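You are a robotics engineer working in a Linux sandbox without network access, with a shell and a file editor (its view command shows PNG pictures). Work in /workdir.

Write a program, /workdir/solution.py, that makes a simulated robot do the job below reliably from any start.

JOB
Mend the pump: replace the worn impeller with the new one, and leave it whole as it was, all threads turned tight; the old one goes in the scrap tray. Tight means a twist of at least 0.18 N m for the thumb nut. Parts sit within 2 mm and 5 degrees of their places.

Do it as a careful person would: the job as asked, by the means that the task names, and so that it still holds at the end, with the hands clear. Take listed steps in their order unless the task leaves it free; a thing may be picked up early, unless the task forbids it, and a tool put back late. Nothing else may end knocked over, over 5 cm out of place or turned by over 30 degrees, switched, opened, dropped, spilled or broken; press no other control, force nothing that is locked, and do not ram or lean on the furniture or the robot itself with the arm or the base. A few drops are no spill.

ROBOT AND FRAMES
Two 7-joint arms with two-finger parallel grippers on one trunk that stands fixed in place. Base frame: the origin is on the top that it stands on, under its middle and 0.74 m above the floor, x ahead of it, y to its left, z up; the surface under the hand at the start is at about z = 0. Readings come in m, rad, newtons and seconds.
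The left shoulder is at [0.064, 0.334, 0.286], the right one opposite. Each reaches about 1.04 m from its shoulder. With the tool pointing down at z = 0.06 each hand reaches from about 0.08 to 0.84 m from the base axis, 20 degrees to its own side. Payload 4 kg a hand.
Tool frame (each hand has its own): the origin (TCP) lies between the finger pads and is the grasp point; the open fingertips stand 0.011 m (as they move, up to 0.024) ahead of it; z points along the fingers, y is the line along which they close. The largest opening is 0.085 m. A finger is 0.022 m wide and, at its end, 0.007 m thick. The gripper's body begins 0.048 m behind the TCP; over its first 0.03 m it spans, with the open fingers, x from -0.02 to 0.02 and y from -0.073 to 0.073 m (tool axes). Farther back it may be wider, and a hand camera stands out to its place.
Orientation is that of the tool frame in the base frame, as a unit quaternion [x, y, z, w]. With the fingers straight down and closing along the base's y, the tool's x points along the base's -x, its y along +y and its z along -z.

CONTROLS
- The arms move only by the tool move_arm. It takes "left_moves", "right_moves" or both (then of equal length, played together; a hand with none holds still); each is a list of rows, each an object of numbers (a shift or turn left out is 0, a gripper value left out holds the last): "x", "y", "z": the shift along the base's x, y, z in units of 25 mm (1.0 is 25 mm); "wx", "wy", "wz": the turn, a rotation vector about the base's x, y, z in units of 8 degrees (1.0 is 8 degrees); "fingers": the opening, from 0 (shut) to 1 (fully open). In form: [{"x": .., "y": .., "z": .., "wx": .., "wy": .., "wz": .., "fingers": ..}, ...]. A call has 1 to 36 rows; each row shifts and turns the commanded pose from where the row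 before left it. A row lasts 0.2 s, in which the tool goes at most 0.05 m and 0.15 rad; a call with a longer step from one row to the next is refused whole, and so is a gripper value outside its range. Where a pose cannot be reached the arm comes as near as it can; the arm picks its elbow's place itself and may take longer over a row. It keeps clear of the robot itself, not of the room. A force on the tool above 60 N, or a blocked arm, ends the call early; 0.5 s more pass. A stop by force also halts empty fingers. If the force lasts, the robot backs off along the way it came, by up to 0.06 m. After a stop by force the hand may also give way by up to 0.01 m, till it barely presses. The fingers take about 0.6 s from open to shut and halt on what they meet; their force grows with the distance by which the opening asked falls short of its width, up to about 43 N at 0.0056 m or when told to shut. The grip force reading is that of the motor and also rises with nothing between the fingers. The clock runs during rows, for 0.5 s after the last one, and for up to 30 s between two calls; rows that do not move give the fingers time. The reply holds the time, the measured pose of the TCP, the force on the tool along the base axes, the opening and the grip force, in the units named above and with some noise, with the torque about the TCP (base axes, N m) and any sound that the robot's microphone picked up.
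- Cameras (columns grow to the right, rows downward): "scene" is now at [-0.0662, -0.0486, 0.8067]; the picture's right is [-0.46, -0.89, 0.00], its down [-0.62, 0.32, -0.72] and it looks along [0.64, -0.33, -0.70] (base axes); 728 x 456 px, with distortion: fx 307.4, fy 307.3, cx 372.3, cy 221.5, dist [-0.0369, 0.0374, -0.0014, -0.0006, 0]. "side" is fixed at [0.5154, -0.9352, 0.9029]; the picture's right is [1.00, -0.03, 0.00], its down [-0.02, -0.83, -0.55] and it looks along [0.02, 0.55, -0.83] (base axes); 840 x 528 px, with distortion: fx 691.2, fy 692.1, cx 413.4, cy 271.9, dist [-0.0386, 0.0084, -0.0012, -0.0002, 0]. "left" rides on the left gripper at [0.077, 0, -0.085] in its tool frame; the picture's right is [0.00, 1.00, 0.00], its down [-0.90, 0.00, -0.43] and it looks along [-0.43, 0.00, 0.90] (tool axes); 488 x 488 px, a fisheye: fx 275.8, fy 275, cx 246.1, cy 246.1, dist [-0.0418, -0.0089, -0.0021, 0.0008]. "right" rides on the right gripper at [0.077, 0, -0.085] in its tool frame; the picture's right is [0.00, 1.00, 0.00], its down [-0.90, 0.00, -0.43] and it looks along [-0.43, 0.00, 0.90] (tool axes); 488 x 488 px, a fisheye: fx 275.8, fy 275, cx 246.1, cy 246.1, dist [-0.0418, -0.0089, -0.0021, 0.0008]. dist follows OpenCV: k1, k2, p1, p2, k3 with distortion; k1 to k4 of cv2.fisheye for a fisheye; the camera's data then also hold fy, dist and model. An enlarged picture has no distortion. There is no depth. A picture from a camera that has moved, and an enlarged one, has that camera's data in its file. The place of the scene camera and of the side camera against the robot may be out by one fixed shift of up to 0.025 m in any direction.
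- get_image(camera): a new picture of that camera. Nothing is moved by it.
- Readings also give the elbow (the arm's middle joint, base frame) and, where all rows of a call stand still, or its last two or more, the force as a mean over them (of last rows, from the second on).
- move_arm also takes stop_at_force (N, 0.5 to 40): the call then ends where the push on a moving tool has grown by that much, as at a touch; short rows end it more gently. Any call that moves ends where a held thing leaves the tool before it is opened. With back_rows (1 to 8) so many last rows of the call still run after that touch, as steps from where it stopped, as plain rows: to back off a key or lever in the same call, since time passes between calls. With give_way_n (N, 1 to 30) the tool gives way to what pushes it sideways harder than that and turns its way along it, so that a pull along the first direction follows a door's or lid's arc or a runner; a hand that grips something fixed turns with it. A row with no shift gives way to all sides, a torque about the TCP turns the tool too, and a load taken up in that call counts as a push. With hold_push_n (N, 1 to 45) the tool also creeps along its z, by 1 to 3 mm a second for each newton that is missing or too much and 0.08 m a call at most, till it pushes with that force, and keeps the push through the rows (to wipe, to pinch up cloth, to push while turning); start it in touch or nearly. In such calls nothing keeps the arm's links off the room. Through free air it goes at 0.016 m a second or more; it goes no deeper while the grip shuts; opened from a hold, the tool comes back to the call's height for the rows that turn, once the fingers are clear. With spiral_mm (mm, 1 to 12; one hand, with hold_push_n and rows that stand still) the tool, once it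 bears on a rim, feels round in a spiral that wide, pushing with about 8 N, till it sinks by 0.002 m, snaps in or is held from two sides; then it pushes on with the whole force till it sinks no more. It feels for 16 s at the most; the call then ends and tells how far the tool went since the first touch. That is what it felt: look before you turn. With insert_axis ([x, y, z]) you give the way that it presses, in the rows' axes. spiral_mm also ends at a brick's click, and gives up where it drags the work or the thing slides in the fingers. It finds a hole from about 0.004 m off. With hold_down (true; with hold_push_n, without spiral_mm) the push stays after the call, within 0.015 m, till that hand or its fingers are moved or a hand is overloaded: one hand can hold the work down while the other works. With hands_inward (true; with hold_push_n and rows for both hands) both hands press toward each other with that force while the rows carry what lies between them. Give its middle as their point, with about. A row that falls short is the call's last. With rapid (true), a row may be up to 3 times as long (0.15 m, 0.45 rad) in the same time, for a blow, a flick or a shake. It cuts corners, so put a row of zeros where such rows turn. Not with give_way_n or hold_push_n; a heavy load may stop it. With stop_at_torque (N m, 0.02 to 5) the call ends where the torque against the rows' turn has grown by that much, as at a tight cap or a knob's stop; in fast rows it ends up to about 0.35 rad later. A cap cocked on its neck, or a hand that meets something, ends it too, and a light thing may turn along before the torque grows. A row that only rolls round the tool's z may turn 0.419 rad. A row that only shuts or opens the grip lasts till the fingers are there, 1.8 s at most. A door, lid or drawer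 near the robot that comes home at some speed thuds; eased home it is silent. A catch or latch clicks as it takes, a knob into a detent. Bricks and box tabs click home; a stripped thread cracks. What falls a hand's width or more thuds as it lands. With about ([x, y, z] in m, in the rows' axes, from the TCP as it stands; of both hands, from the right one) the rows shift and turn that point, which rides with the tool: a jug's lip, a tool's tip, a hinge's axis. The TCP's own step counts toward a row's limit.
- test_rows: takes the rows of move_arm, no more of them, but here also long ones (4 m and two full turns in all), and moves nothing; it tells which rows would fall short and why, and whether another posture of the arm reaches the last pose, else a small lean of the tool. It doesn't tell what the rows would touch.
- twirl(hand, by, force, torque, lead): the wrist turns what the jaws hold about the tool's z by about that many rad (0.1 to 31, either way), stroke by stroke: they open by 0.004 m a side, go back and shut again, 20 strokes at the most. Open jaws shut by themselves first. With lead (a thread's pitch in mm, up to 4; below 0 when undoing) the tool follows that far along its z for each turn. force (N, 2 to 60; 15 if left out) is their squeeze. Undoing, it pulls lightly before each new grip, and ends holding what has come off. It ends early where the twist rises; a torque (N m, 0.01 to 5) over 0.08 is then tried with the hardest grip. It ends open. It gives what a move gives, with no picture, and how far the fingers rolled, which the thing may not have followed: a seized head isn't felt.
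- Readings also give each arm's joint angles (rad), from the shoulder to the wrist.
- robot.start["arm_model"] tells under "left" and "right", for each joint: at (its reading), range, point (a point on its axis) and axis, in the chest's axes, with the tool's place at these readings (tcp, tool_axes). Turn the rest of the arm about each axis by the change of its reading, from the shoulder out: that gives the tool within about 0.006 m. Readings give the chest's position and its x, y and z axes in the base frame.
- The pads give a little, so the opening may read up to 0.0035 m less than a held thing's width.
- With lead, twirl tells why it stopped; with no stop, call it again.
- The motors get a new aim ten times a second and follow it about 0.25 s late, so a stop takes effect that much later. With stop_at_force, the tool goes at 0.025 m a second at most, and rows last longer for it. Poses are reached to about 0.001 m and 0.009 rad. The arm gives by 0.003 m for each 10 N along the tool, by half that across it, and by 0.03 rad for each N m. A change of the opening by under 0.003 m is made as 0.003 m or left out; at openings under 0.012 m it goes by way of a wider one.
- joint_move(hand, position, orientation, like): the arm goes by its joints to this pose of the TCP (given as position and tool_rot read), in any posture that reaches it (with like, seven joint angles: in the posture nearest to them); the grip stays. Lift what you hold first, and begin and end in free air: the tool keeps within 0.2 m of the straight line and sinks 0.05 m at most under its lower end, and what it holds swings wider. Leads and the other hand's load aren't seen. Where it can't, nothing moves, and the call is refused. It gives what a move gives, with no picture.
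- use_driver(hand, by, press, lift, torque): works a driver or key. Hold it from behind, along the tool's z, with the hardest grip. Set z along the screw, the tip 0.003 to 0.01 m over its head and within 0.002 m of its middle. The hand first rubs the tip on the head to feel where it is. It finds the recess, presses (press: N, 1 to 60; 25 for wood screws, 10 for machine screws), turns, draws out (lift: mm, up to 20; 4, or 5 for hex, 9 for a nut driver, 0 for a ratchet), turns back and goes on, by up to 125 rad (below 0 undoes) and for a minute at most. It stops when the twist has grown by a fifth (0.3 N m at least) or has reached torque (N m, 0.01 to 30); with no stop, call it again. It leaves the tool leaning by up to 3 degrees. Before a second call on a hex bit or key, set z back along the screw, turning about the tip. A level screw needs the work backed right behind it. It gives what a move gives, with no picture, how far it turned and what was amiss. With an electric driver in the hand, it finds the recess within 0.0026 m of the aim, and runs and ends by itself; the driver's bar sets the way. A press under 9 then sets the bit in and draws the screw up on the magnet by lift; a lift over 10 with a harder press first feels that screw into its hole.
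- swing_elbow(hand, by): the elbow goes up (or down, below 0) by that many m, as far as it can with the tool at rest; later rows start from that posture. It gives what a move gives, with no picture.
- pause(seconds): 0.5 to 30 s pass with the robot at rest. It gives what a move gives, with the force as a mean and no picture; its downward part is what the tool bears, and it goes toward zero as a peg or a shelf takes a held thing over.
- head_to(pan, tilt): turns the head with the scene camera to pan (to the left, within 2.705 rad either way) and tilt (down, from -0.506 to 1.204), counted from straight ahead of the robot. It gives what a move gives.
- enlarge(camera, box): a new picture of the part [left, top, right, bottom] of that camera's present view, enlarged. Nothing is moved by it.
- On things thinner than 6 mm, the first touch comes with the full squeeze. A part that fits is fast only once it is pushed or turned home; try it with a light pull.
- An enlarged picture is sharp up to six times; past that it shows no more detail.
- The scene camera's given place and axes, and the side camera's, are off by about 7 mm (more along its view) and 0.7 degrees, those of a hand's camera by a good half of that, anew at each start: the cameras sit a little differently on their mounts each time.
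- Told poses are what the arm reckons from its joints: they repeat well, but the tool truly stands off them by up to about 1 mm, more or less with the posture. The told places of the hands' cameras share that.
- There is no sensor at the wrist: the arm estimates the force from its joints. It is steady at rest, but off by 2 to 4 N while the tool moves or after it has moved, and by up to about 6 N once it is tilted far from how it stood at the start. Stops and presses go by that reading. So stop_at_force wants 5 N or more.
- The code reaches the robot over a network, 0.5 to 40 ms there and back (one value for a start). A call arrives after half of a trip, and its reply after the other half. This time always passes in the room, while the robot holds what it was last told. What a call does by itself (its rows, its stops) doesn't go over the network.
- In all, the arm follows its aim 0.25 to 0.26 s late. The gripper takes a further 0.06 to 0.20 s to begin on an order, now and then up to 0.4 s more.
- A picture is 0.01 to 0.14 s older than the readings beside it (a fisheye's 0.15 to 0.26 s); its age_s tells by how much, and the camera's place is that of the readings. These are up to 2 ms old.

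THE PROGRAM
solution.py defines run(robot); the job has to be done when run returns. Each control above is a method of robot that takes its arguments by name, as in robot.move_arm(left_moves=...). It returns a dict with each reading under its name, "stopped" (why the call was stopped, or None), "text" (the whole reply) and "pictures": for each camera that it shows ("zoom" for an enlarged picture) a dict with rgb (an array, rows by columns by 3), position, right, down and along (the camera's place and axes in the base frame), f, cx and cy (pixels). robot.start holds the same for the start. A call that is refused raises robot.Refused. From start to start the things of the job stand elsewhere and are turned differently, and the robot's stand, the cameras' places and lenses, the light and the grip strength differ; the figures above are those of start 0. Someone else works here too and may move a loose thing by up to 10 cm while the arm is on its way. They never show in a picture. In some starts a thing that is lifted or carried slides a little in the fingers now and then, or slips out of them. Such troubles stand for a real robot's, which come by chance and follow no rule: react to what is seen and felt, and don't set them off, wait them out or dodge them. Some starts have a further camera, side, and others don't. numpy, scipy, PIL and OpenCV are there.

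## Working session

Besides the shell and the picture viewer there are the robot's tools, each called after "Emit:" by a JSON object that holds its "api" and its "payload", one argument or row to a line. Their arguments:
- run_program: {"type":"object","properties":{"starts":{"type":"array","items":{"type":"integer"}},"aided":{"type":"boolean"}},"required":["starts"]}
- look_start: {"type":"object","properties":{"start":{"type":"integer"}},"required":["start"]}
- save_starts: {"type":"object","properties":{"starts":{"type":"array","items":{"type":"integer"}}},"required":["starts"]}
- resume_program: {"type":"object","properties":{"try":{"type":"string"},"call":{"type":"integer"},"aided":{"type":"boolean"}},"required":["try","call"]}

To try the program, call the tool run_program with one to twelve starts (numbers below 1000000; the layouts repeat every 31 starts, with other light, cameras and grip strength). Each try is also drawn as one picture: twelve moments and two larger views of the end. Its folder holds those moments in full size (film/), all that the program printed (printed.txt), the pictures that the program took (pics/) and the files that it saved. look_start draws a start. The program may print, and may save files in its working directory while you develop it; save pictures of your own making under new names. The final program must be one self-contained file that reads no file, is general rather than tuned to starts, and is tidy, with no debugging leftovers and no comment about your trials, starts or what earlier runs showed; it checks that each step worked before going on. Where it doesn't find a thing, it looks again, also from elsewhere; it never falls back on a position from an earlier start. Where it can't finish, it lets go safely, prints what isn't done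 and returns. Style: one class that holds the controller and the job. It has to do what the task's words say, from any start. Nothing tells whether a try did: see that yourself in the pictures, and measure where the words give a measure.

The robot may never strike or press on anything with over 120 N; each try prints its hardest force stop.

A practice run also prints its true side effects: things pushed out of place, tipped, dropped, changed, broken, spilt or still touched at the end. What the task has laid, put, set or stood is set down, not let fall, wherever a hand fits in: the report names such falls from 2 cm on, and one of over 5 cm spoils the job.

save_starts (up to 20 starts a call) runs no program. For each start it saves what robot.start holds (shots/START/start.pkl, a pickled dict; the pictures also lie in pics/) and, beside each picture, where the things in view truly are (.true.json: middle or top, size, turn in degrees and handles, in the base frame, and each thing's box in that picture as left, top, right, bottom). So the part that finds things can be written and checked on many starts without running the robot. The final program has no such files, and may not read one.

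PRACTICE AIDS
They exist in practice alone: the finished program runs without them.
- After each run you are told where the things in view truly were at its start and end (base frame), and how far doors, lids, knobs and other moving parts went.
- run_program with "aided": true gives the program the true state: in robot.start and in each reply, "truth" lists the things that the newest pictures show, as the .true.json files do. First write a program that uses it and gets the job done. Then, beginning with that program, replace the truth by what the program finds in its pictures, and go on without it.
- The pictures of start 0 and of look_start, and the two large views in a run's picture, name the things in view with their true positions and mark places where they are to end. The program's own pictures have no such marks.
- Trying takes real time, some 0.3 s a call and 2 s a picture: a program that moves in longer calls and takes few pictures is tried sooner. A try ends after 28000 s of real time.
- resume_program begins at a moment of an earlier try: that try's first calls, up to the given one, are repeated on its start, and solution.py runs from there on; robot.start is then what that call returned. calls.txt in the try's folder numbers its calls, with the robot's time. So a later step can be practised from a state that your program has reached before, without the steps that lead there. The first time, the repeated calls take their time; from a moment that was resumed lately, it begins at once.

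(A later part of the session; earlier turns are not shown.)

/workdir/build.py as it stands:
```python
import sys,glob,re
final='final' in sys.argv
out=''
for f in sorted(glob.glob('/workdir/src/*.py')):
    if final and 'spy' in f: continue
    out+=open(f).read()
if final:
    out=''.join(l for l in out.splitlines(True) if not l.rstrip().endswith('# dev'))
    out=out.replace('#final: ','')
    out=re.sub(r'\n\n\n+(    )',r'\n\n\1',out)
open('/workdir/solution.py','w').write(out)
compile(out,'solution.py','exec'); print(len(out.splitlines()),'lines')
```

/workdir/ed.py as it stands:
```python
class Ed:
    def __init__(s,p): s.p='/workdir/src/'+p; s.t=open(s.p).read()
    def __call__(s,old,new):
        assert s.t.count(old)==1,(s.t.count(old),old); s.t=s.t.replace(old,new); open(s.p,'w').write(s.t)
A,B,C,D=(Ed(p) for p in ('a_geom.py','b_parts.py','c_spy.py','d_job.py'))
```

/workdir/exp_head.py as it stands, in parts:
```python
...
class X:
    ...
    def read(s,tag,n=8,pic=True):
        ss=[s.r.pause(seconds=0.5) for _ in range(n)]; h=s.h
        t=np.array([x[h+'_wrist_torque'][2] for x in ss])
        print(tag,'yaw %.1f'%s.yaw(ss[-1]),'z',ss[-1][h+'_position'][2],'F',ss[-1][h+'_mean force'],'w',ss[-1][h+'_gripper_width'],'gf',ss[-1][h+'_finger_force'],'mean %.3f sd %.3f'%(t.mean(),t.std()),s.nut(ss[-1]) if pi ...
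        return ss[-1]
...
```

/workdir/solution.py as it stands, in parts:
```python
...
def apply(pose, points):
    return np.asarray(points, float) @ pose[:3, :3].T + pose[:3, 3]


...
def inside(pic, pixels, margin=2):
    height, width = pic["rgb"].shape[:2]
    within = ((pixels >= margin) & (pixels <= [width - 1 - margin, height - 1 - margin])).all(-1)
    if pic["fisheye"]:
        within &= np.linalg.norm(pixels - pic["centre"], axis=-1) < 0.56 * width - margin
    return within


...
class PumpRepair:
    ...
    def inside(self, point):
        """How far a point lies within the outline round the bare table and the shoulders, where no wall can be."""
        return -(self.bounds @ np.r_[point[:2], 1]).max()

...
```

```bash
cd /workdir && sed -n 32,487p src/a_geom.py
```

```text
def frame(place=(0, 0, 0), axes=np.eye(3)):
    pose = np.eye(4)
    pose[:3, :3], pose[:3, 3] = axes, place
    return pose


def level(place, yaw=0.0):
    return frame(place, turn(UP * yaw))


def apply(pose, points):
    return np.asarray(points, float) @ pose[:3, :3].T + pose[:3, 3]


def inverse(pose):
    return frame(-pose[:3, :3].T @ pose[:3, 3], pose[:3, :3].T)


def shifted(pose, by):
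    return frame(pose[:3, 3] + by, pose[:3, :3])


def yaw_of(pose):
    return np.arctan2(pose[1, 0] - pose[0, 1], pose[0, 0] + pose[1, 1])


def heading(tool):
    """The yaw of a tool that points more or less down."""
    return yaw_of(tool @ frame(axes=DOWN))


def pointing_down(place, yaw, lean=0.0):
    """A tool pose; a positive lean raises the camera's side."""
    return frame(place, turn(UP * yaw) @ DOWN @ turn([0, lean, 0]))


def between(start, end):
    """The shift and the rotation vector that lead from one pose to another."""
    return (end - start)[:3, 3], turn_of(end[:3, :3] @ start[:3, :3].T)


def row_of(shift, turning):
    """A row for move_arm from a shift in m and a rotation vector in rad."""
    return dict(zip(("x", "y", "z", "wx", "wy", "wz"), np.r_[shift / 0.025, turning / np.radians(8)].tolist()))


def swing(start, end):
    """The shortest rotation that takes one direction to another."""
    axis = np.cross(start, end)
    return turn(unit(axis) * np.arctan2(norm(axis), start @ end))


def tilt_of(pose):
    return np.arccos(np.clip(pose[2, 2], -1, 1))


def wrap(angle):
    return (angle + np.pi) % (2 * np.pi) - np.pi


def unit(vectors):
    return vectors / (np.linalg.norm(vectors, axis=-1, keepdims=True) + 1e-12)


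def norm(vector):
    return float(np.linalg.norm(vector))


def best(results):
    """Of results that begin with their score, the one that scores highest."""
    return max(results, key=lambda result: result[0])


# ---------------------------------------------------------------- solids

def solid(points, colour, marks=True):
    """A convex solid from corner points in mm; `marks` tells whether its edges are fit to measure by."""
    points = np.asarray(points, float) * MM
    hull = ConvexHull(points)
    planes = hull.equations
    face, corner = np.indices(hull.neighbors.shape).reshape(2, -1)
    other = hull.neighbors.ravel()
    real = (face < other) & ((planes[face, :3] * planes[other, :3]).sum(1) < 0.99999)
    face, corner, other = face[real], corner[real], other[real]
    middle = (points.min(0) + points.max(0)) / 2
    return dict(points=points, colour=colour, marks=marks, middle=middle,
                radius=np.linalg.norm(points - middle, axis=1).max(),
                planes=np.unique(planes.round(7), axis=0),
                ends=np.c_[hull.simplices[face, (corner + 1) % 3], hull.simplices[face, (corner + 2) % 3]],
                sides=np.stack([planes[face, :3], planes[other, :3]], 1))


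def block(x, y, z):
    return np.array([(i, j, k) for i in x for j in y for k in z], float)


def drum(*rings, at=(0, 0), sides=40):
    """Corner points of a round body given as (radius, height) rings."""
    angle = np.arange(sides) * 2 * np.pi / sides
    grow = 2 / (1 + np.cos(np.pi / sides))
    return np.vstack([np.c_[at[0] + r * grow * np.cos(angle), at[1] + r * grow * np.sin(angle), np.full(sides, z)]
                      for r, z in rings])


def spun(points, degrees):
    return points @ turn(UP * np.radians(degrees)).T


def cast(origin, rays, bodies):
    """For each ray the distance, colour, normal and body index of the first of (solids, pose) that it meets."""
    depth = np.full(len(rays), np.inf)
    colour, normal = np.zeros((2, len(rays), 3))
    owner = np.full(len(rays), -1)
    for index, (solids, pose) in enumerate(bodies):
        start, ways = apply(inverse(pose), origin), rays @ pose[:3, :3]
        for part in solids:
            to = part["middle"] - start
            near = np.flatnonzero(to @ to - (ways @ to) ** 2 < part["radius"] ** 2)
            if not len(near):
                continue
            rate = ways[near] @ part["planes"][:, :3].T
            reach = -(part["planes"][:, :3] @ start + part["planes"][:, 3]) / np.where(rate == 0, 1e-12, rate)
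            entries = np.where(rate < 0, reach, -np.inf)
            entry = entries.max(1)
            hit = (entry > 0) & (entry < np.where(rate >= 0, reach, np.inf).min(1)) & (entry < depth[near])
            near = near[hit]
            depth[near], colour[near], owner[near] = entry[hit], part["colour"], index
            normal[near] = part["planes"][entries[hit].argmax(1), :3] @ pose[:3, :3].T
    return depth, colour, normal, owner


def distance(points, bodies):
    """For each point a lower bound of its distance from the bodies (below 0 inside)."""
    gap = np.full(len(points), np.inf)
    for solids, pose in bodies:
        local = apply(inverse(pose), points)
        for part in solids:
            gap = np.minimum(gap, (local @ part["planes"][:, :3].T + part["planes"][:, 3]).max(1))
    return gap


def joined(bodies):
    """The solids of several (solids, pose) as one body."""
    return [solid(apply(pose, part["points"]) / MM, part["colour"], part["marks"])
            for solids, pose in bodies for part in solids]


def corners(solids):
    return np.vstack([part["points"] for part in solids])


def lowest(solids, pose):
    return apply(pose, corners(solids))[:, 2].min()


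def skin(solids):
    """Points along all edges of a body."""
    return np.vstack([np.linspace(*part["points"][part["ends"].T], 9).reshape(-1, 3) for part in solids])


# ---------------------------------------------------------------- pictures

def picture(data, mount=np.eye(4), own=(), light=1.0):
    """A camera's picture, evened out for the light, with its corrected pose and the robot's own bodies in view."""
    axes = Rotation.from_matrix(np.array([data["right"], data["down"], data["along"]], float).T).as_matrix()
    told = frame(data["position"], axes)
    return dict(rgb=(data["rgb"] / light).astype(np.float32), told=told, pose=told @ mount, own=list(own),
                focal=np.array([data["f"], data.get("fy", data["f"])]), centre=np.array([data["cx"], data["cy"]]),
                dist=np.array(data.get("dist", np.zeros(5)), float), fisheye=data.get("model") == "fisheye")


def project(pic, points):
    local = apply(inverse(pic["pose"]), np.reshape(points, (-1, 3)))
    k = pic["dist"]
    if pic["fisheye"]:
        radius = np.hypot(local[:, 0], local[:, 1]) + 1e-12
        angle = np.arctan2(radius, local[:, 2])
        bent = angle * np.polyval([*k[3::-1], 1], np.minimum(angle, 1.5) ** 2)
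        flat = local[:, :2] * (bent / radius)[:, None]
    else:
        flat = np.clip(local[:, :2] / np.maximum(local[:, 2:], 1e-6), -9, 9)
        x, y = flat.T
        rr = x * x + y * y
        flat = (flat * np.polyval([k[4], k[1], k[0], 1], np.minimum(rr, 3))[:, None]
                + np.c_[2 * k[2] * x * y + k[3] * (rr + 2 * x * x), 2 * k[3] * x * y + k[2] * (rr + 2 * y * y)])
    return flat * pic["focal"] + pic["centre"]


def rays_of(pic, pixels):
    flat = (np.reshape(pixels, (-1, 2)) - pic["centre"]) / pic["focal"]
    if pic["fisheye"]:
        bent = np.linalg.norm(flat, axis=1) + 1e-12
        angle = bent
        for _ in range(8):
            angle = bent / np.polyval([*pic["dist"][3::-1], 1], np.minimum(angle, 1.5) ** 2)
        local = np.c_[flat * (np.sin(angle) / bent)[:, None], np.cos(angle)]
    else:
        flat = cv2.undistortPoints(flat[:, None], np.eye(3), pic["dist"])[:, 0]
        local = unit(np.c_[flat, np.ones(len(flat))])
    return local @ pic["pose"][:3, :3].T


def inside(pic, pixels, margin=2):
    height, width = pic["rgb"].shape[:2]
    within = ((pixels >= margin) & (pixels <= [width - 1 - margin, height - 1 - margin])).all(-1)
    if pic["fisheye"]:
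        within &= np.linalg.norm(pixels - pic["centre"], axis=-1) < 0.56 * width - margin
    return within


def sample(image, pixels):
    pixels = np.asarray(pixels, np.float32)
    return cv2.remap(image, pixels[..., 0], pixels[..., 1], cv2.INTER_LINEAR, borderMode=cv2.BORDER_REPLICATE)


def pixel_size(pic, point):
    return norm(point - pic["pose"][:3, 3]) / pic["focal"][0]


# ---------------------------------------------------------------- fitting a model's edges to pictures

def outline(pic, solids, pose, others, ground):
    """Points on the edges that a body shows in a picture, with their normals and the colour step across them."""
    eye = pic["pose"][:3, 3]
    local_eye = apply(inverse(pose), eye)
    size = pixel_size(pic, apply(pose, solids[0]["middle"]))
    points, ways = [], []
    for part in solids:
        if not part["marks"]:
            continue
        a, b = part["points"][part["ends"].T]
        facing = (part["sides"] * (local_eye - a)[:, None]).sum(2) > 0
        crease = (part["sides"][:, 0] * part["sides"][:, 1]).sum(1) < 0.8
        shown = np.flatnonzero((facing[:, 0] != facing[:, 1]) | (facing.all(1) & crease))
        counts = np.ceil(np.linalg.norm(b - a, axis=1)[shown] / (5 * size)).astype(int)
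        edge = np.repeat(shown, counts)
        share = (np.arange(len(edge)) - np.repeat(np.cumsum(counts) - counts, counts) + 0.5) / np.repeat(counts, counts)
        points.append(a[edge] + share[:, None] * (b - a)[edge])
        ways.append(unit(b - a)[edge])
    points, ways = apply(pose, np.vstack(points)), np.vstack(ways) @ pose[:3, :3].T
    pixels = project(pic, points)
    along = project(pic, points + ways * size) - pixels
    keep = inside(pic, pixels, 4) & (np.linalg.norm(along, axis=1) > 0.15)
    bodies = [(solids, pose), *others, *pic["own"]]
    depth = cast(eye, unit(points - eye), bodies)[0]
    keep &= depth > np.linalg.norm(points - eye, axis=1) - 0.25 * MM
    points, pixels, across = points[keep], pixels[keep], unit(along[keep]) @ [[0, 1], [-1, 0]]
    if not len(points):
        return points, pixels, across, np.zeros((0, 3))
    near, far = (cast(eye, rays_of(pic, pixels + side * across), bodies) for side in (-1.2, 1.2))
    for hit in (near, far):
        hit[1][hit[3] < 0] = ground
    step = np.log(far[1] + 15) - np.log(near[1] + 15)
    jump = np.abs(np.minimum(near[0], 9) - np.minimum(far[0], 9)) > 4 * MM + 6 * size
    keep = (np.linalg.norm(step, axis=1) > 0.1) | ((near[2] * far[2]).sum(1) < 0.8) | jump
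    return points[keep], pixels[keep], across[keep], step[keep]


def edge_offsets(pic, pixels, across, step, reach):
    """How far along its normal each outline point has to go to the best edge within `reach` px, and its weight."""
    span = np.arange(-int(reach) - 2, int(reach) + 3)
    line = pixels[:, None] + span[None, :, None] * across[:, None]
    along = across @ [[0, 1], [-1, 0]]
    profile = sum(sample(pic["rgb"], line + side * along[:, None]) for side in (-2, -1, 0, 1, 2)) / 5
    slope = profile[:, 2:] - profile[:, :-2]
    strength = np.linalg.norm(slope, axis=2)
    contrast = strength / np.sqrt(profile[:, 1:-1].mean(2) + 12)
    expected = np.linalg.norm(step, axis=1) > 0.25
    agree = (unit(slope) * unit(step)[:, None]).sum(2)
    merit = np.sqrt(contrast) * np.where(expected[:, None], np.clip(0.75 + agree, 0.3, 1), 1)
    merit *= np.exp(-0.7 * (span[1:-1] / reach) ** 2)
    peak = (strength[:, 1:-1] >= strength[:, :-2]) & (strength[:, 1:-1] > strength[:, 2:])
    edge = np.where(peak, merit[:, 1:-1], 0).argmax(1) + 1
    rows = np.arange(len(edge))
    low, mid, high = (strength[rows, edge + i] for i in (-1, 0, 1))
    offset = span[1:-1][edge] + np.clip(0.5 * (low - high) / (low - 2 * mid + high - 1e-6), -0.5, 0.5)
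    weight = np.clip((contrast[rows, edge] - 0.5) / 2.5, 0, 1) * peak.any(1) * np.where(expected, 1, 0.5)
    return offset, weight


def fit(solids, pose, pics, sigma, ground, others=(), reach=4 * MM, axes=np.eye(3), mount=None):
    """Fits a body's pose to its edges in the pictures.

    sigma: how far the pose may be off, along and about `axes`. With `mount`, the camera's mount is
    fitted as well, in place. Returns the share of the outline that lies on an edge, and the pose.
    """
    prior, moved = pose, np.zeros(12)
    spread = np.r_[sigma, [4 * MM] * 3, [0.008] * 3] if mount is not None else np.r_[sigma, [1e-9] * 6]
    share = 0.0
    for shrink in (1, 1, 0.6, 0.4, 0.25, 0.15, 0.1, 0):
        rows, gaps, weights, widths, sure = [], [], [], [], []
        for pic in pics:
            points, pixels, across, step = outline(pic, solids, pose, others, ground)
            if len(points) < 8:
                continue
            size = pixel_size(pic, points.mean(0))
            width = max(3.0, reach * shrink / size)
            offset, weight = edge_offsets(pic, pixels, across, step, width)
            pull = np.stack([((project(pic, points + d) - pixels) * across).sum(1) for d in np.eye(3) * 1e-5], 1) / 1e-5
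            seen, local_pull = apply(inverse(pic["pose"]), points), pull @ pic["pose"][:3, :3]
            rows.append(np.c_[pull @ axes, np.cross(points - pose[:3, 3], pull) @ axes,
                              -local_pull, -np.cross(seen, local_pull)])
            gaps.append(offset)
            weights.append(weight)
            widths.append(np.full(len(offset), width))
            sure.append((np.abs(offset) < max(1.2, 0.45 * MM / size)) & (weight > 0.04))
        if not rows:
            return 0.0, prior
        rows, gaps, weights, widths, sure = (np.concatenate(x) for x in (rows, gaps, weights, widths, sure))
        share = sure.sum() / max(len(sure), 25)
        change = np.zeros(12)
        for soft in (1.0, 0.6, 0.4, 0.3, 0.25):
            trust = weights / (1 + ((gaps - rows @ change) / (soft * widths)) ** 2) ** 2 / (0.5 * widths) ** 2
            scaled = rows * spread
            change = spread * np.linalg.solve(scaled.T @ (scaled * trust[:, None]) + np.eye(12),
                                              scaled.T @ (gaps * trust) - moved / spread)
        moved += change
        pose = frame(pose[:3, 3] + axes @ change[:3], turn(axes @ change[3:6]) @ pose[:3, :3])
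        if mount is not None:
            mount[:] = mount @ frame(change[6:9], turn(change[9:]))
            for pic in pics:
                pic["pose"] = pic["told"] @ mount
    return share, pose


# ---------------------------------------------------------------- searching a picture for a model

def tones(rgb):
    """Brightness and two hue values, on a scale on which a change of the light is a small shift."""
    values = (np.log(rgb + 15) @ [[0.2, 1, -0.5], [0.2, 0, 1], [0.2, -1, -0.5]]).astype(np.float32)
    return cv2.GaussianBlur(values, (0, 0), 0.7) if values.ndim == 3 else values


def favour(seen, own, behind):
    """From -1 to 1: how far colours that are seen match one of `own` rather than `behind`, in shade or glare."""
    seen = tones(seen)
    errors = [np.min([(((seen - tones(np.hypot(colour, glare)) + [0.1, 0, 0]) / [0.25, 0.08, 0.08]) ** 2).sum(1)
                      + glare / 30 for glare in (0, 40, 70, 100, 130)], 0) for colour in (behind, *own)]
    return np.clip((np.minimum(errors[0], 25) - np.min(errors[1:], 0)) / 2, -1, 1)


def likeness(solids, pose, pic, ground, others=()):
    """From -1 to 1: how far the body's upper faces show its own colours rather than those of what is behind it."""
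    eye, box = pic["pose"][:3, 3], project(pic, apply(pose, corners(solids)))
    pixels = np.dstack(np.meshgrid(*np.linspace(box.min(0), box.max(0), 50).T)).reshape(-1, 2)
    pixels = pixels[inside(pic, pixels)]
    if len(pixels) < 100:
        return 0.0
    rays = rays_of(pic, pixels)
    front, back = cast(eye, rays, [(solids, pose)]), cast(eye, rays, [*others, *pic["own"]])
    back[1][back[3] < 0] = ground
    votes = favour(sample(pic["rgb"], pixels[None])[0], [front[1]], back[1])
    votes *= (front[0] < back[0]) & (front[2][:, 2] > 0.4)
    return votes.sum() / max(np.abs(votes).sum(), 50)


def evidence(solids, pic, ground, others):
    """The picture with, for each pixel from 0 to 1, how far it shows the body rather than the known things."""
    height, width = pic["rgb"].shape[:2]
    small = cv2.resize(pic["rgb"], (width // 2, height // 2), interpolation=cv2.INTER_AREA)
    pixels = np.indices(small.shape[1::-1]).T.reshape(-1, 2) * 2 + 0.5
    _, behind, _, owner = cast(pic["pose"][:3, 3], rays_of(pic, pixels), others)
    behind[owner < 0] = ground
    votes = favour(small.reshape(-1, 3), {part["colour"] for part in solids}, behind).astype(np.float32)
    return dict(pic, rgb=cv2.resize(np.maximum(votes, 0).reshape(small.shape[:2]), (width, height)))


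def grid(middle, cell, count):
    """A level square of (2 * count + 1)^2 points; the first index runs along x."""
    x, y = np.mgrid[-count:count + 1, -count:count + 1] * cell
    return middle + np.dstack([x, y, 0 * x])


def colours_at(pic, points, others):
    """The picture's colours at a grid of points, and where these are in view and not hidden by known bodies."""
    eye, flat = pic["pose"][:3, 3], points.reshape(-1, 3)
    pixels = project(pic, flat)
    shown = inside(pic, pixels) & (cast(eye, unit(flat - eye), [*others, *pic["own"]])[3] < 0)
    return sample(pic["rgb"], pixels.reshape(*points.shape[:2], 2)), shown.reshape(points.shape[:2])


def heights_of(bodies, points):
    """The height of the bodies' upper surface at a grid of points; nan beside them."""
    eye = points.mean((0, 1)) + 50 * UP
    rays = unit(points.reshape(-1, 3) - eye)
    depth = cast(eye, rays, bodies)[0]
    return np.where(np.isfinite(depth), eye[2] + rays[:, 2] * depth, np.nan).reshape(points.shape[:2])


def gaps_to(taken):
    """For each cell of a map, its distance from the nearest taken cell."""
    return cv2.distanceTransform((~taken).astype(np.uint8), cv2.DIST_L2, 5) * CELL


def light_on(pic, solids, pose):
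    """How much brighter than its model a body shows in a picture, for red, green and blue."""
    eye, points = pic["pose"][:3, 3], grid(pose[:3, 3], 0.004, 40)
    seen, shown = colours_at(pic, points, [])
    _, colour, normal, _ = cast(eye, unit(points[shown] - eye), [(solids, pose)])
    lit = (normal[:, 2] > 0.7) & (colour.mean(1) > 100)
    return np.median(seen[shown][lit] / colour[lit], 0)


def by_colour(patch, shown, colour, mask):
    """How well a rendering's colours match a patch of a picture, in any light, for each shift between them."""
    patch, model, mask = tones(np.where(shown[..., None], patch, 120)), tones(colour), mask.astype(np.float32)
    brighter = cv2.matchTemplate(patch[..., 0].copy(), mask, cv2.TM_CCORR) - (model[..., 0] * mask).sum()
    error = cv2.matchTemplate(patch, model, cv2.TM_SQDIFF, mask=mask) - 0.9 * brighter ** 2 / mask.sum()
    return 1 - error / (model[mask > 0].var(0).sum() * mask.sum())


def by_shape(patch, shown, _, mask):
    """How far a rendering's silhouette overlaps a patch of evidence, for each shift between them."""
    patch, mask = np.where(shown, patch, 0.3).astype(np.float32), mask.astype(np.float32)
    about = cv2.dilate(mask, cv2.getStructuringElement(cv2.MORPH_ELLIPSE, (13, 13))) - mask
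    within, beside = (cv2.matchTemplate(patch, shape, cv2.TM_CCORR) for shape in (mask, about))
    return within / (mask.sum() + beside)


def search(solids, rests, pic, middle, radius, compare, least=-np.inf):
    """Slides renderings of a body in its resting poses over a picture; returns (score, pose), best first.

    A spot where a pose scores under `least` is given up.
    """
    eye, points = pic["pose"][:3, 3], np.vstack([apply(rest, corners(solids)) for rest in rests])
    extent = np.linalg.norm(points[:, :2], axis=1).max()
    cell, stride = extent / 13, max(0.05, 0.4 * extent)
    half, slide, found = 20, int(stride / cell) + 1, []
    for spot in grid(np.r_[middle[:2], 0], 2 * stride, int(radius / stride / 2 + 0.5)).reshape(-1, 3):
        centre = spot + UP * (points[:, 2].min() + points[:, 2].max()) / 2
        if norm((spot - middle)[:2]) > radius + stride:
            continue
        patch, shown = colours_at(pic, grid(centre, cell, half + slide), [])
        if shown[half:-half, half:-half].mean() < 0.05:
            continue
        rays = unit(grid(centre, cell, half).reshape(-1, 3) - eye)
        for rest in rests:
            _, colour, normal, owner = cast(eye, rays, [(solids, shifted(rest, spot))])
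            mask = (owner == 0).reshape(2 * half + 1, -1)
            colour = np.where(mask[..., None], (colour * (0.75 + 0.25 * normal[:, 2:])).reshape(*mask.shape, 3), 120)
            score = compare(patch, shown, colour, mask)
            top = np.unravel_index(score.argmax(), score.shape)
            if score[top] < least:
                break
            found.append((float(score[top]), shifted(rest, spot + np.r_[np.array(top) - slide, 0] * cell)))
    return sorted(found, key=lambda hit: -hit[0])


def apart(hits, gap):
    """The best hit of each place."""
    kept = []
    for score, pose in hits:
        if all(norm((pose - other)[:2, 3]) > gap for _, other in kept):
            kept.append((score, pose))
    return kept
```

```bash
cd /workdir && cat > /tmp/e.py <<'EOF'
from ed import *
D('''    def inside(self, point):
        """How far a point lies within the outline round the bare table and the shoulders, where no wall can be."""''',
'''    def wall_gap(self, point):
        """How far a point is from any wall at least: how deep it lies in the outline round table and shoulders."""''')
D('''        if self.inside(apply(pose, self.wrist)) < min(self.inside(pose[:3, 3]) - 0.02, 0.07):''',
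'''        if self.wall_gap(apply(pose, self.wrist)) < min(self.wall_gap(pose[:3, 3]) - 0.02, 0.07):''')
EOF
PYTHONPATH=. python3 /tmp/e.py && python3 build.py final && python3 -c "import ast;ast.parse(open('solution.py').read())" && awk 'length>120{print FNR": "length}' solution.py; cp solution.py final_solution_v2.py; rm -rf src_v8; cp -r src src_v8; md5sum solution.py; tail -62 solution.py; python3 -c "
for n in (20016,21722,23273,24827,26378,27929,29480,31007,34102,37226,40316,43409): print(n,n%31,end='; ')"
```

```text
1640 lines
277041aeb326d51b8a783658a67909e8  solution.py
                self.rise(0.04)
                return
            if followed > 0.66 * LOBE:
                self.run_down(name, seat, -PITCH / 4)
        raise RuntimeError(f"the {name} does not get tight")

    # ------------------------------------------------------------ the job

    def persist(self, step, name):
        """Does a step; fetches the part again when it slips out of the fingers, and begins afresh after a hitch."""
        trouble = None
        for _ in range(6):
            try:
                if isinstance(trouble, InterruptedError):
                    self.recover(name)
                elif trouble:
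                    self.put_aside()
                return step(name)
            except InterruptedError as slip:
                trouble = slip
            except RuntimeError as hitch:
                trouble = hitch
        raise RuntimeError(trouble)

    def put_aside(self):
        """Lifts the hand and sets down what it still holds."""
        self.rise(0.03)
        if self.held:
            self.sight_held()
            self.park()

    def withdraw(self):
        """Lets go of everything and takes the hand clear."""
        with suppress(RuntimeError, InterruptedError, LookupError, ValueError, self.robot.Refused):
            self.put_aside()
        with suppress(InterruptedError, self.robot.Refused):
            if self.held:
                self.touch_down(self.aim, self.aim[2, 3] - self.place["pump"][2, 3])
                self.let_go()
        with suppress(self.robot.Refused):
            self.rise(0.07)

    def work(self):
        steps = [*(("take off", self.remove_nut, nut) for nut in NUTS),
                 ("take off", self.remove_housing, "housing"),
                 ("scrap", self.scrap, "worn impeller"),
                 ("fit", self.fit_impeller, "new impeller"),
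                 ("put back", self.fit_housing, "housing"),
                 *(("screw on", self.fit_nut, nut) for nut in NUTS),
                 *(("tighten", self.tighten, nut) for nut in NUTS)]
        try:
            self.survey()
            while steps:
                self.persist(*steps[0][1:])
                del steps[0]
        except (RuntimeError, LookupError, ValueError, self.robot.Refused) as trouble:
            print(f"Stopped: {trouble}. Not done: " + ", ".join(f"{verb} the {name}" for verb, _, name in steps))
        self.withdraw()


def run(robot):
    PumpRepair(robot).work()
20016 21; 21722 22; 23273 23; 24827 27; 26378 28; 27929 29; 29480 30; 31007 7; 34102 2; 37226 26; 40316 16; 43409 9; 
```

Emit:
{"api": "run_program", "payload": {
  "starts": [20016,21722,23273,24827,26378,27929,29480,31007,34102,37226,40316,43409]
}}

```text
start 20016: the program ran to its end; ended at 837 s after 617 calls; force stops 0; side effects: none; picture: runs/057_start20016/film.png
truly, at the start (base frame, m): pump gasket middle [0.523, -0.453, 0.074], turned -45.0 degrees; pump housing middle [0.534, -0.442, 0.107], turned -45.0 degrees; new impeller middle [0.308, -0.404, 0.013], turned -72.0 degrees; thumb nut middle [0.478, -0.427, 0.116], turned -45.0 degrees; thumb nut middle [0.549, -0.498, 0.116], turned -45.0 degrees; scrap tray top [0.74, -0.558, 0.004], turned -48.0 degrees
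truly, at the end (base frame, m): pump gasket middle [0.523, -0.453, 0.074], turned -45.0 degrees; pump housing middle [0.534, -0.442, 0.107], turned -45.0 degrees; new impeller middle [0.523, -0.453, 0.093], turned -73.0 degrees; thumb nut middle [0.478, -0.427, 0.116], turned 71.0 degrees; thumb nut middle [0.549, -0.498, 0.116], turned 53.0 degrees; worn impeller middle [0.718, -0.548, 0.017], turned -52.0 degrees; scrap tray top [0.74, -0.558, 0.004], turned -48.0 degrees; pump leaflet middle [0.686, -0.263, 0.133], turned -48.0 degrees; scrap tray middle [0.74, -0.558, 0.013], turned -48.0 degrees

start 21722: the program ran to its end; ended at 834 s after 619 calls; force stops 0; side effects: none; picture: runs/057_start21722/film.png
truly, at the start (base frame, m): pump gasket middle [0.523, -0.453, 0.074], turned -45.0 degrees; pump housing middle [0.534, -0.442, 0.107], turned -45.0 degrees; new impeller middle [0.356, -0.464, 0.013], turned -15.0 degrees; thumb nut middle [0.478, -0.427, 0.116], turned -45.0 degrees; thumb nut middle [0.549, -0.498, 0.116], turned -45.0 degrees; scrap tray top [0.702, -0.608, 0.004], turned -24.0 degrees
truly, at the end (base frame, m): pump gasket middle [0.523, -0.453, 0.074], turned -45.0 degrees; pump housing middle [0.534, -0.442, 0.107], turned -45.0 degrees; new impeller middle [0.523, -0.453, 0.093], turned -14.0 degrees; thumb nut middle [0.478, -0.427, 0.116], turned 90.0 degrees; thumb nut middle [0.549, -0.498, 0.116], turned 78.0 degrees; worn impeller middle [0.683, -0.604, 0.017], turned -45.0 degrees; scrap tray top [0.702, -0.608, 0.004], turned -24.0 degrees; scrap tray middle [0.702, -0.608, 0.013], turned -24.0 degrees; pump leaflet middle [0.768, -0.255, 0.133], turned -40.0 degrees

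start 23273: the program ran to its end; ended at 837 s after 600 calls; force stops 0; side effects: none; picture: runs/057_start23273/film.png
truly, at the start (base frame, m): pump gasket middle [0.523, -0.453, 0.074], turned -45.0 degrees; pump housing middle [0.534, -0.442, 0.107], turned -45.0 degrees; new impeller middle [0.52, -0.627, 0.013], turned 177.0 degrees; thumb nut middle [0.478, -0.427, 0.116], turned -45.0 degrees; thumb nut middle [0.549, -0.498, 0.116], turned -45.0 degrees; scrap tray top [0.692, -0.543, 0.004], turned -59.0 degrees
truly, at the end (base frame, m): pump gasket middle [0.523, -0.453, 0.074], turned -45.0 degrees; pump housing middle [0.535, -0.442, 0.107], turned -45.0 degrees; new impeller middle [0.523, -0.453, 0.093], turned 176.0 degrees; thumb nut middle [0.478, -0.427, 0.116], turned -92.0 degrees; thumb nut middle [0.549, -0.498, 0.116], turned -94.0 degrees; worn impeller middle [0.677, -0.527, 0.017], turned -45.0 degrees; scrap tray top [0.693, -0.543, 0.004], turned -59.0 degrees; scrap tray middle [0.693, -0.543, 0.013], turned -59.0 degrees; pump leaflet middle [0.749, -0.268, 0.133], turned -47.0 degrees

start 24827: the program ran to its end; ended at 898 s after 632 calls; force stops 0; side effects: none; picture: runs/057_start24827/film.png
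truly, at the start (base frame, m): pump gasket middle [0.593, -0.453, 0.074], turned -45.0 degrees; pump housing middle [0.605, -0.442, 0.107], turned -45.0 degrees; new impeller middle [0.445, -0.297, 0.013], turned -64.0 degrees; thumb nut middle [0.549, -0.427, 0.116], turned -45.0 degrees; thumb nut middle [0.619, -0.498, 0.116], turned -45.0 degrees; scrap tray top [0.67, -0.643, 0.004], turned -15.0 degrees; scrap tray middle [0.67, -0.643, 0.013], turned -15.0 degrees
truly, at the end (base frame, m): pump gasket middle [0.593, -0.453, 0.074], turned -45.0 degrees; pump housing middle [0.604, -0.442, 0.107], turned -45.0 degrees; new impeller middle [0.593, -0.453, 0.093], turned -64.0 degrees; thumb nut middle [0.549, -0.427, 0.116], turned -95.0 degrees; thumb nut middle [0.619, -0.498, 0.116], turned 70.0 degrees; worn impeller middle [0.653, -0.628, 0.017], turned -46.0 degrees; scrap tray top [0.67, -0.643, 0.004], turned -15.0 degrees; scrap tray middle [0.67, -0.643, 0.013], turned -15.0 degrees; pump leaflet middle [0.807, -0.233, 0.133], turned -42.0 degrees

start 26378: the program ran to its end; ended at 858 s after 613 calls; force stops 0; side effects: none; picture: runs/057_start26378/film.png
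truly, at the start (base frame, m): pump gasket middle [0.487, -0.489, 0.074], turned -45.0 degrees; pump housing middle [0.499, -0.477, 0.107], turned -45.0 degrees; new impeller middle [0.626, -0.503, 0.013], turned -139.0 degrees; thumb nut middle [0.443, -0.462, 0.116], turned -45.0 degrees; thumb nut middle [0.513, -0.533, 0.116], turned -45.0 degrees; scrap tray top [0.557, -0.678, 0.004], turned -60.0 degrees; pump leaflet middle [0.658, -0.28, 0.133], turned -45.0 degrees; scrap tray middle [0.557, -0.678, 0.013], turned -60.0 degrees
truly, at the end (base frame, m): pump gasket middle [0.487, -0.489, 0.074], turned -45.0 degrees; pump housing middle [0.498, -0.478, 0.107], turned -45.0 degrees; new impeller middle [0.487, -0.489, 0.093], turned -139.0 degrees; thumb nut middle [0.443, -0.462, 0.116], turned -93.0 degrees; thumb nut middle [0.513, -0.533, 0.116], turned 74.0 degrees; worn impeller middle [0.536, -0.662, 0.017], turned -45.0 degrees; scrap tray top [0.557, -0.678, 0.004], turned -60.0 degrees; scrap tray middle [0.557, -0.678, 0.013], turned -60.0 degrees; pump leaflet middle [0.658, -0.28, 0.133], turned -45.0 degrees

start 27929: the program ran to its end; ended at 845 s after 611 calls; force stops 0; side effects: none; picture: runs/057_start27929/film.png
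truly, at the start (base frame, m): pump gasket middle [0.523, -0.524, 0.074], turned -45.0 degrees; pump housing middle [0.534, -0.512, 0.107], turned -45.0 degrees; new impeller middle [0.344, -0.434, 0.013], turned -15.0 degrees; thumb nut middle [0.478, -0.498, 0.116], turned -45.0 degrees; thumb nut middle [0.549, -0.569, 0.116], turned -45.0 degrees; scrap tray top [0.627, -0.703, 0.004], turned -67.0 degrees; pump leaflet middle [0.679, -0.34, 0.133], turned -37.0 degrees; scrap tray middle [0.627, -0.703, 0.013], turned -67.0 degrees
truly, at the end (base frame, m): pump gasket middle [0.523, -0.524, 0.074], turned -45.0 degrees; pump housing middle [0.534, -0.513, 0.107], turned -45.0 degrees; new impeller middle [0.523, -0.524, 0.093], turned -14.0 degrees; thumb nut middle [0.478, -0.498, 0.116], turned -95.0 degrees; thumb nut middle [0.549, -0.569, 0.116], turned 75.0 degrees; worn impeller middle [0.61, -0.687, 0.017], turned -46.0 degrees; scrap tray top [0.627, -0.703, 0.004], turned -67.0 degrees; scrap tray middle [0.627, -0.703, 0.013], turned -67.0 degrees; pump leaflet middle [0.679, -0.34, 0.133], turned -37.0 degrees

start 29480: the program ran to its end; ended at 906 s after 654 calls; force stops 0; side effects: none; picture: runs/057_start29480/film.png
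truly, at the start (base frame, m): pump gasket middle [0.523, -0.453, 0.074], turned -45.0 degrees; pump housing middle [0.534, -0.442, 0.107], turned -45.0 degrees; new impeller middle [0.421, -0.298, 0.013], turned 50.0 degrees; thumb nut middle [0.478, -0.427, 0.116], turned -45.0 degrees; thumb nut middle [0.549, -0.498, 0.116], turned -45.0 degrees; scrap tray top [0.682, -0.565, 0.004], turned -29.0 degrees; pump leaflet middle [0.677, -0.239, 0.133], turned -29.0 degrees
truly, at the end (base frame, m): pump gasket middle [0.523, -0.453, 0.074], turned -45.0 degrees; pump housing middle [0.535, -0.442, 0.107], turned -45.0 degrees; new impeller middle [0.523, -0.453, 0.093], turned 57.0 degrees; thumb nut middle [0.478, -0.427, 0.116], turned -99.0 degrees; thumb nut middle [0.549, -0.498, 0.116], turned -91.0 degrees; worn impeller middle [0.661, -0.559, 0.017], turned -45.0 degrees; scrap tray top [0.682, -0.565, 0.004], turned -29.0 degrees; scrap tray middle [0.682, -0.565, 0.013], turned -29.0 degrees; pump leaflet middle [0.677, -0.239, 0.133], turned -29.0 degrees

start 31007: the program ran to its end; ended at 891 s after 646 calls; force stops 0; side effects: none; picture: runs/057_start31007/film.png
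truly, at the start (base frame, m): pump gasket middle [0.558, -0.418, 0.074], turned -45.0 degrees; pump housing middle [0.569, -0.406, 0.107], turned -45.0 degrees; new impeller middle [0.459, -0.293, 0.013], turned 173.0 degrees; thumb nut middle [0.513, -0.392, 0.116], turned -45.0 degrees; thumb nut middle [0.584, -0.462, 0.116], turned -45.0 degrees; scrap tray top [0.65, -0.611, 0.004], turned -67.0 degrees; pump leaflet middle [0.667, -0.204, 0.133], turned -44.0 degrees
truly, at the end (base frame, m): pump gasket middle [0.558, -0.418, 0.074], turned -45.0 degrees; pump housing middle [0.569, -0.406, 0.107], turned -45.0 degrees; new impeller middle [0.558, -0.418, 0.093], turned 174.0 degrees; thumb nut middle [0.513, -0.392, 0.116], turned 78.0 degrees; thumb nut middle [0.584, -0.462, 0.116], turned 20.0 degrees; worn impeller middle [0.634, -0.597, 0.017], turned -45.0 degrees; scrap tray top [0.65, -0.611, 0.004], turned -67.0 degrees; scrap tray middle [0.65, -0.611, 0.013], turned -67.0 degrees; pump leaflet middle [0.667, -0.204, 0.133], turned -44.0 degrees

start 34102: the program ran to its end; ended at 1227 s after 943 calls; force stops 0; side effects: none; picture: runs/057_start34102/film.png
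truly, at the start (base frame, m): pump gasket middle [0.524, 0.523, 0.074], turned 45.0 degrees; pump housing middle [0.512, 0.534, 0.107], turned 45.0 degrees; new impeller middle [0.412, 0.385, 0.013], turned -32.0 degrees; thumb nut middle [0.498, 0.478, 0.116], turned 45.0 degrees; thumb nut middle [0.569, 0.549, 0.116], turned 45.0 degrees; scrap tray top [0.652, 0.659, 0.004], turned 37.0 degrees; pump leaflet middle [0.288, 0.644, 0.133], turned 49.0 degrees
truly, at the end (base frame, m): pump gasket middle [0.524, 0.523, 0.074], turned 45.0 degrees; pump housing middle [0.512, 0.533, 0.107], turned 45.0 degrees; new impeller middle [0.524, 0.523, 0.093], turned -95.0 degrees; thumb nut middle [0.498, 0.478, 0.116], turned -132.0 degrees; thumb nut middle [0.569, 0.549, 0.116], turned -177.0 degrees; worn impeller middle [0.63, 0.652, 0.017], turned 46.0 degrees; scrap tray top [0.652, 0.659, 0.004], turned 37.0 degrees; scrap tray middle [0.652, 0.659, 0.013], turned 37.0 degrees; pump leaflet middle [0.288, 0.644, 0.133], turned 49.0 degrees

start 37226: the program ran to its end; ended at 844 s after 610 calls; force stops 0; side effects: none; picture: runs/057_start37226/film.png
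truly, at the start (base frame, m): pump gasket middle [0.593, -0.453, 0.074], turned -45.0 degrees; pump housing middle [0.605, -0.442, 0.107], turned -45.0 degrees; new impeller middle [0.416, -0.371, 0.013], turned 134.0 degrees; thumb nut middle [0.549, -0.427, 0.116], turned -45.0 degrees; thumb nut middle [0.619, -0.498, 0.116], turned -45.0 degrees; scrap tray top [0.768, -0.555, 0.004], turned -76.0 degrees
truly, at the end (base frame, m): pump gasket middle [0.593, -0.453, 0.074], turned -45.0 degrees; pump housing middle [0.605, -0.442, 0.107], turned -45.0 degrees; new impeller middle [0.593, -0.453, 0.093], turned 134.0 degrees; thumb nut middle [0.549, -0.427, 0.116], turned -89.0 degrees; thumb nut middle [0.619, -0.498, 0.116], turned 76.0 degrees; worn impeller middle [0.756, -0.534, 0.017], turned -46.0 degrees; scrap tray top [0.768, -0.555, 0.004], turned -76.0 degrees; scrap tray middle [0.768, -0.555, 0.013], turned -76.0 degrees; pump leaflet middle [0.884, -0.349, 0.133], turned -41.0 degrees

start 40316: the program ran to its end; ended at 819 s after 606 calls; force stops 0; side effects: none; picture: runs/057_start40316/film.png
truly, at the start (base frame, m): pump gasket middle [0.523, -0.453, 0.074], turned -45.0 degrees; pump housing middle [0.534, -0.442, 0.107], turned -45.0 degrees; new impeller middle [0.559, -0.35, 0.013], turned 58.0 degrees; thumb nut middle [0.478, -0.427, 0.116], turned -45.0 degrees; thumb nut middle [0.549, -0.498, 0.116], turned -45.0 degrees; scrap tray top [0.705, -0.565, 0.004], turned -33.0 degrees; pump leaflet middle [0.672, -0.199, 0.133], turned -58.0 degrees; scrap tray middle [0.705, -0.565, 0.013], turned -33.0 degrees
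truly, at the end (base frame, m): pump gasket middle [0.523, -0.453, 0.074], turned -45.0 degrees; pump housing middle [0.534, -0.443, 0.107], turned -45.0 degrees; new impeller middle [0.523, -0.453, 0.093], turned 88.0 degrees; thumb nut middle [0.478, -0.427, 0.116], turned -93.0 degrees; thumb nut middle [0.549, -0.498, 0.116], turned 75.0 degrees; worn impeller middle [0.682, -0.561, 0.017], turned -45.0 degrees; scrap tray top [0.705, -0.565, 0.004], turned -33.0 degrees; scrap tray middle [0.705, -0.565, 0.013], turned -33.0 degrees; pump leaflet middle [0.672, -0.199, 0.133], turned -58.0 degrees

start 43409: the program ran to its end; ended at 1269 s after 738 calls; force stops 0; side effects: none; picture: runs/057_start43409/film.png
truly, at the start (base frame, m): pump gasket middle [0.523, -0.453, 0.074], turned -45.0 degrees; pump housing middle [0.534, -0.442, 0.107], turned -45.0 degrees; new impeller middle [0.426, -0.345, 0.013], turned 101.0 degrees; thumb nut middle [0.478, -0.427, 0.116], turned -45.0 degrees; thumb nut middle [0.549, -0.498, 0.116], turned -45.0 degrees; scrap tray top [0.693, -0.58, 0.004], turned -62.0 degrees; pump leaflet middle [0.751, -0.244, 0.133], turned -50.0 degrees
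truly, at the end (base frame, m): pump gasket middle [0.523, -0.453, 0.074], turned -45.0 degrees; pump housing middle [0.534, -0.442, 0.107], turned -45.0 degrees; new impeller middle [0.523, -0.453, 0.093], turned 101.0 degrees; thumb nut middle [0.478, -0.427, 0.116], turned 113.0 degrees; thumb nut middle [0.53, -0.285, -0.677], turned 38.0 degrees; worn impeller middle [0.677, -0.566, 0.017], turned -46.0 degrees; scrap tray top [0.693, -0.581, 0.004], turned -62.0 degrees; scrap tray middle [0.693, -0.581, 0.013], turned -62.0 degrees
Stopped: the second nut is not to be found. Not done: screw on the second nut, tighten the first nut, tighten the second nut
```

```bash
cd /workdir && md5sum solution.py && ls runs/057_start43409 runs/057_start43409/film && ls runs/057_start43409/pics | sed -n 1,400p | grep png | tr '\n' ' ' && echo && awk '{print $4}' runs/057_start43409/calls.txt | sort | uniq -c && grep -n "get_image\|enlarge\|test_rows\|swing" runs/057_start43409/calls.txt | awk '{printf "%s@%s:%s ", $1,$2,substr($4,1,3)}' | sed 's/[0-9]*:\([0-9]*@\)/\1/g'
```

```text
277041aeb326d51b8a783658a67909e8  solution.py
runs/057_start43409:
calls.txt
film
film.png
pics
printed.txt
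solution.py

runs/057_start43409/film:
00_0s.png
01_38s.png
02_96s.png
03_143s.png
04_202s.png
05_313s.png
06_431s.png
07_655s.png
08_776s.png
09_926s.png
10_1143s.png
11_1269s.png
000_left.png 000_right.png 000_scene.png 000_side.png 002_right.png 005_left.png 013_zoom.png 015_right.png 020_zoom.png 022_right.png 027_zoom.png 029_right.png 034_zoom.png 036_right.png 049_zoom.png 158_zoom.png 160_right.png 167_zoom.png 174_zoom.png 275_zoom.png 277_right.png 284_zoom.png 292_zoom.png 308_zoom.png 310_right.png 316_zoom.png 323_zoom.png 341_zoom.png 343_zoom.png 350_zoom.png 356_zoom.png 366_zoom.png 369_zoom.png 389_zoom.png 395_zoom.png 406_zoom.png 408_zoom.png 420_zoom.png 426_zoom.png 436_zoom.png 438_zoom.png 528_zoom.png 536_zoom.png 553_zoom.png 561_right.png 563_zoom.png 565_zoom.png 567_zoom.png 574_right.png 576_zoom.png 578_zoom.png 581_zoom.png 588_right.png 590_zoom.png 592_zoom.png 594_zoom.png 603_right.png 605_zoom.png 607_zoom.png 609_zoom.png 616_zoom.png 620_right.png 622_zoom.png 625_zoom.png 627_zoom.png 633_zoom.png 637_right.png 639_zoom.png 641_zoom.png 643_zoom.png 651_right.png 653_zoom.png 655_zoom.png 657_zoom.png 664_right.png 666_zoom.png 668_zoom.png 671_zoom.png 678_right.png 680_zoom.png 682_zoom.png 689_zoom.png 693_right.png 695_zoom.png 698_zoom.png 700_zoom.png 707_right.png 709_zoom.png 711_zoom.png 713_zoom.png 721_right.png 723_zoom.png 725_zoom.png 727_zoom.png 734_right.png 736_zoom.png 738_zoom.png 740_zoom.png 748_right.png 750_zoom.png 752_zoom.png 754_zoom.png 761_right.png 763_zoom.png 765_zoom.png 767_zoom.png 775_right.png 777_zoom.png 779_zoom.png 781_zoom.png 789_right.png 791_zoom.png 793_zoom.png 795_zoom.png 
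     84 enlarge
     26 get_image
      1 joint_move
    507 move_arm
    110 pause
      5 swing_elbow
      5 test_rows
2@1.1:get 4@5.7:get 10@23.0:enl 12@24.0:get 16@27.5:enl 18@28.6:get 22@32.8:enl 24@33.9:get 28@37.7:enl 30@38.7:get 34@62.9:swi 40@70.7:enl 127@199.1:tes 132@205.0:enl 134@206.5:get 140@214.1:enl 147@223.8:enl 234@354.9:tes 239@360.1:enl 241@366.0:get 247@377.4:enl 254@391.9:enl 264@402.4:tes 269@408.6:enl 271@409.9:get 277@417.6:enl 279@421.6:swi 284@426.4:enl 301@444.8:enl 303@447.1:enl 309@456.3:enl 315@463.7:enl 325@476.8:enl 327@477.9:enl 347@495.5:enl 353@501.9:enl 363@515.2:enl 365@516.5:enl 376@530.9:enl 382@536.6:enl 392@548.9:enl 394@550.1:enl 480@682.5:enl 487@691.1:enl 488@695.8:tes 497@709.0:tes 504@720.1:enl 506@726.2:swi 511@731.2:get 513@733.9:enl 515@737.3:enl 517@746.0:enl 524@759.2:get 526@762.1:enl 528@765.9:enl 530@775.9:enl 537@791.0:get 539@793.7:enl 541@798.3:enl 543@806.5:enl 547@818.5:swi 551@820.9:get 553@823.4:enl 555@827.0:enl 557@837.4:enl 564@852.1:enl 568@857.5:get 570@860.3:enl 572@872.1:enl 574@886.1:enl 580@895.0:enl 584@900.5:get 586@903.4:enl 588@907.4:enl 590@917.5:enl 597@930.8:get 599@933.3:enl 601@936.6:enl 603@945.4:enl 610@961.2:get 612@963.8:enl 614@967.9:enl 616@976.3:enl 623@990.3:get 625@993.0:enl 627@996.7:enl 634@1011.8:enl 638@1017.2:get 640@1020.0:enl 642@1028.1:enl 644@1039.5:enl 651@1048.2:get 653@1050.7:enl 655@1059.1:enl 657@1070.3:enl 664@1088.1:get 666@1091.0:enl 668@1095.3:enl 670@1103.4:enl 677@1118.1:get 679@1120.8:enl 681@1124.2:enl 683@1135.9:enl 690@1151.5:get 692@1154.0:enl 694@1157.5:enl 696@1164.8:enl 703@1180.5:get 705@1183.0:enl 707@1186.9:enl 709@1195.3:enl 716@1210.5:get 718@1213.3:enl 720@1216.8:enl 722@1224.4:enl 726@1239.9:swi 730@1242.4:get 732@1245.1:enl 734@1254.7:enl 736@1264.2:enl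 
```

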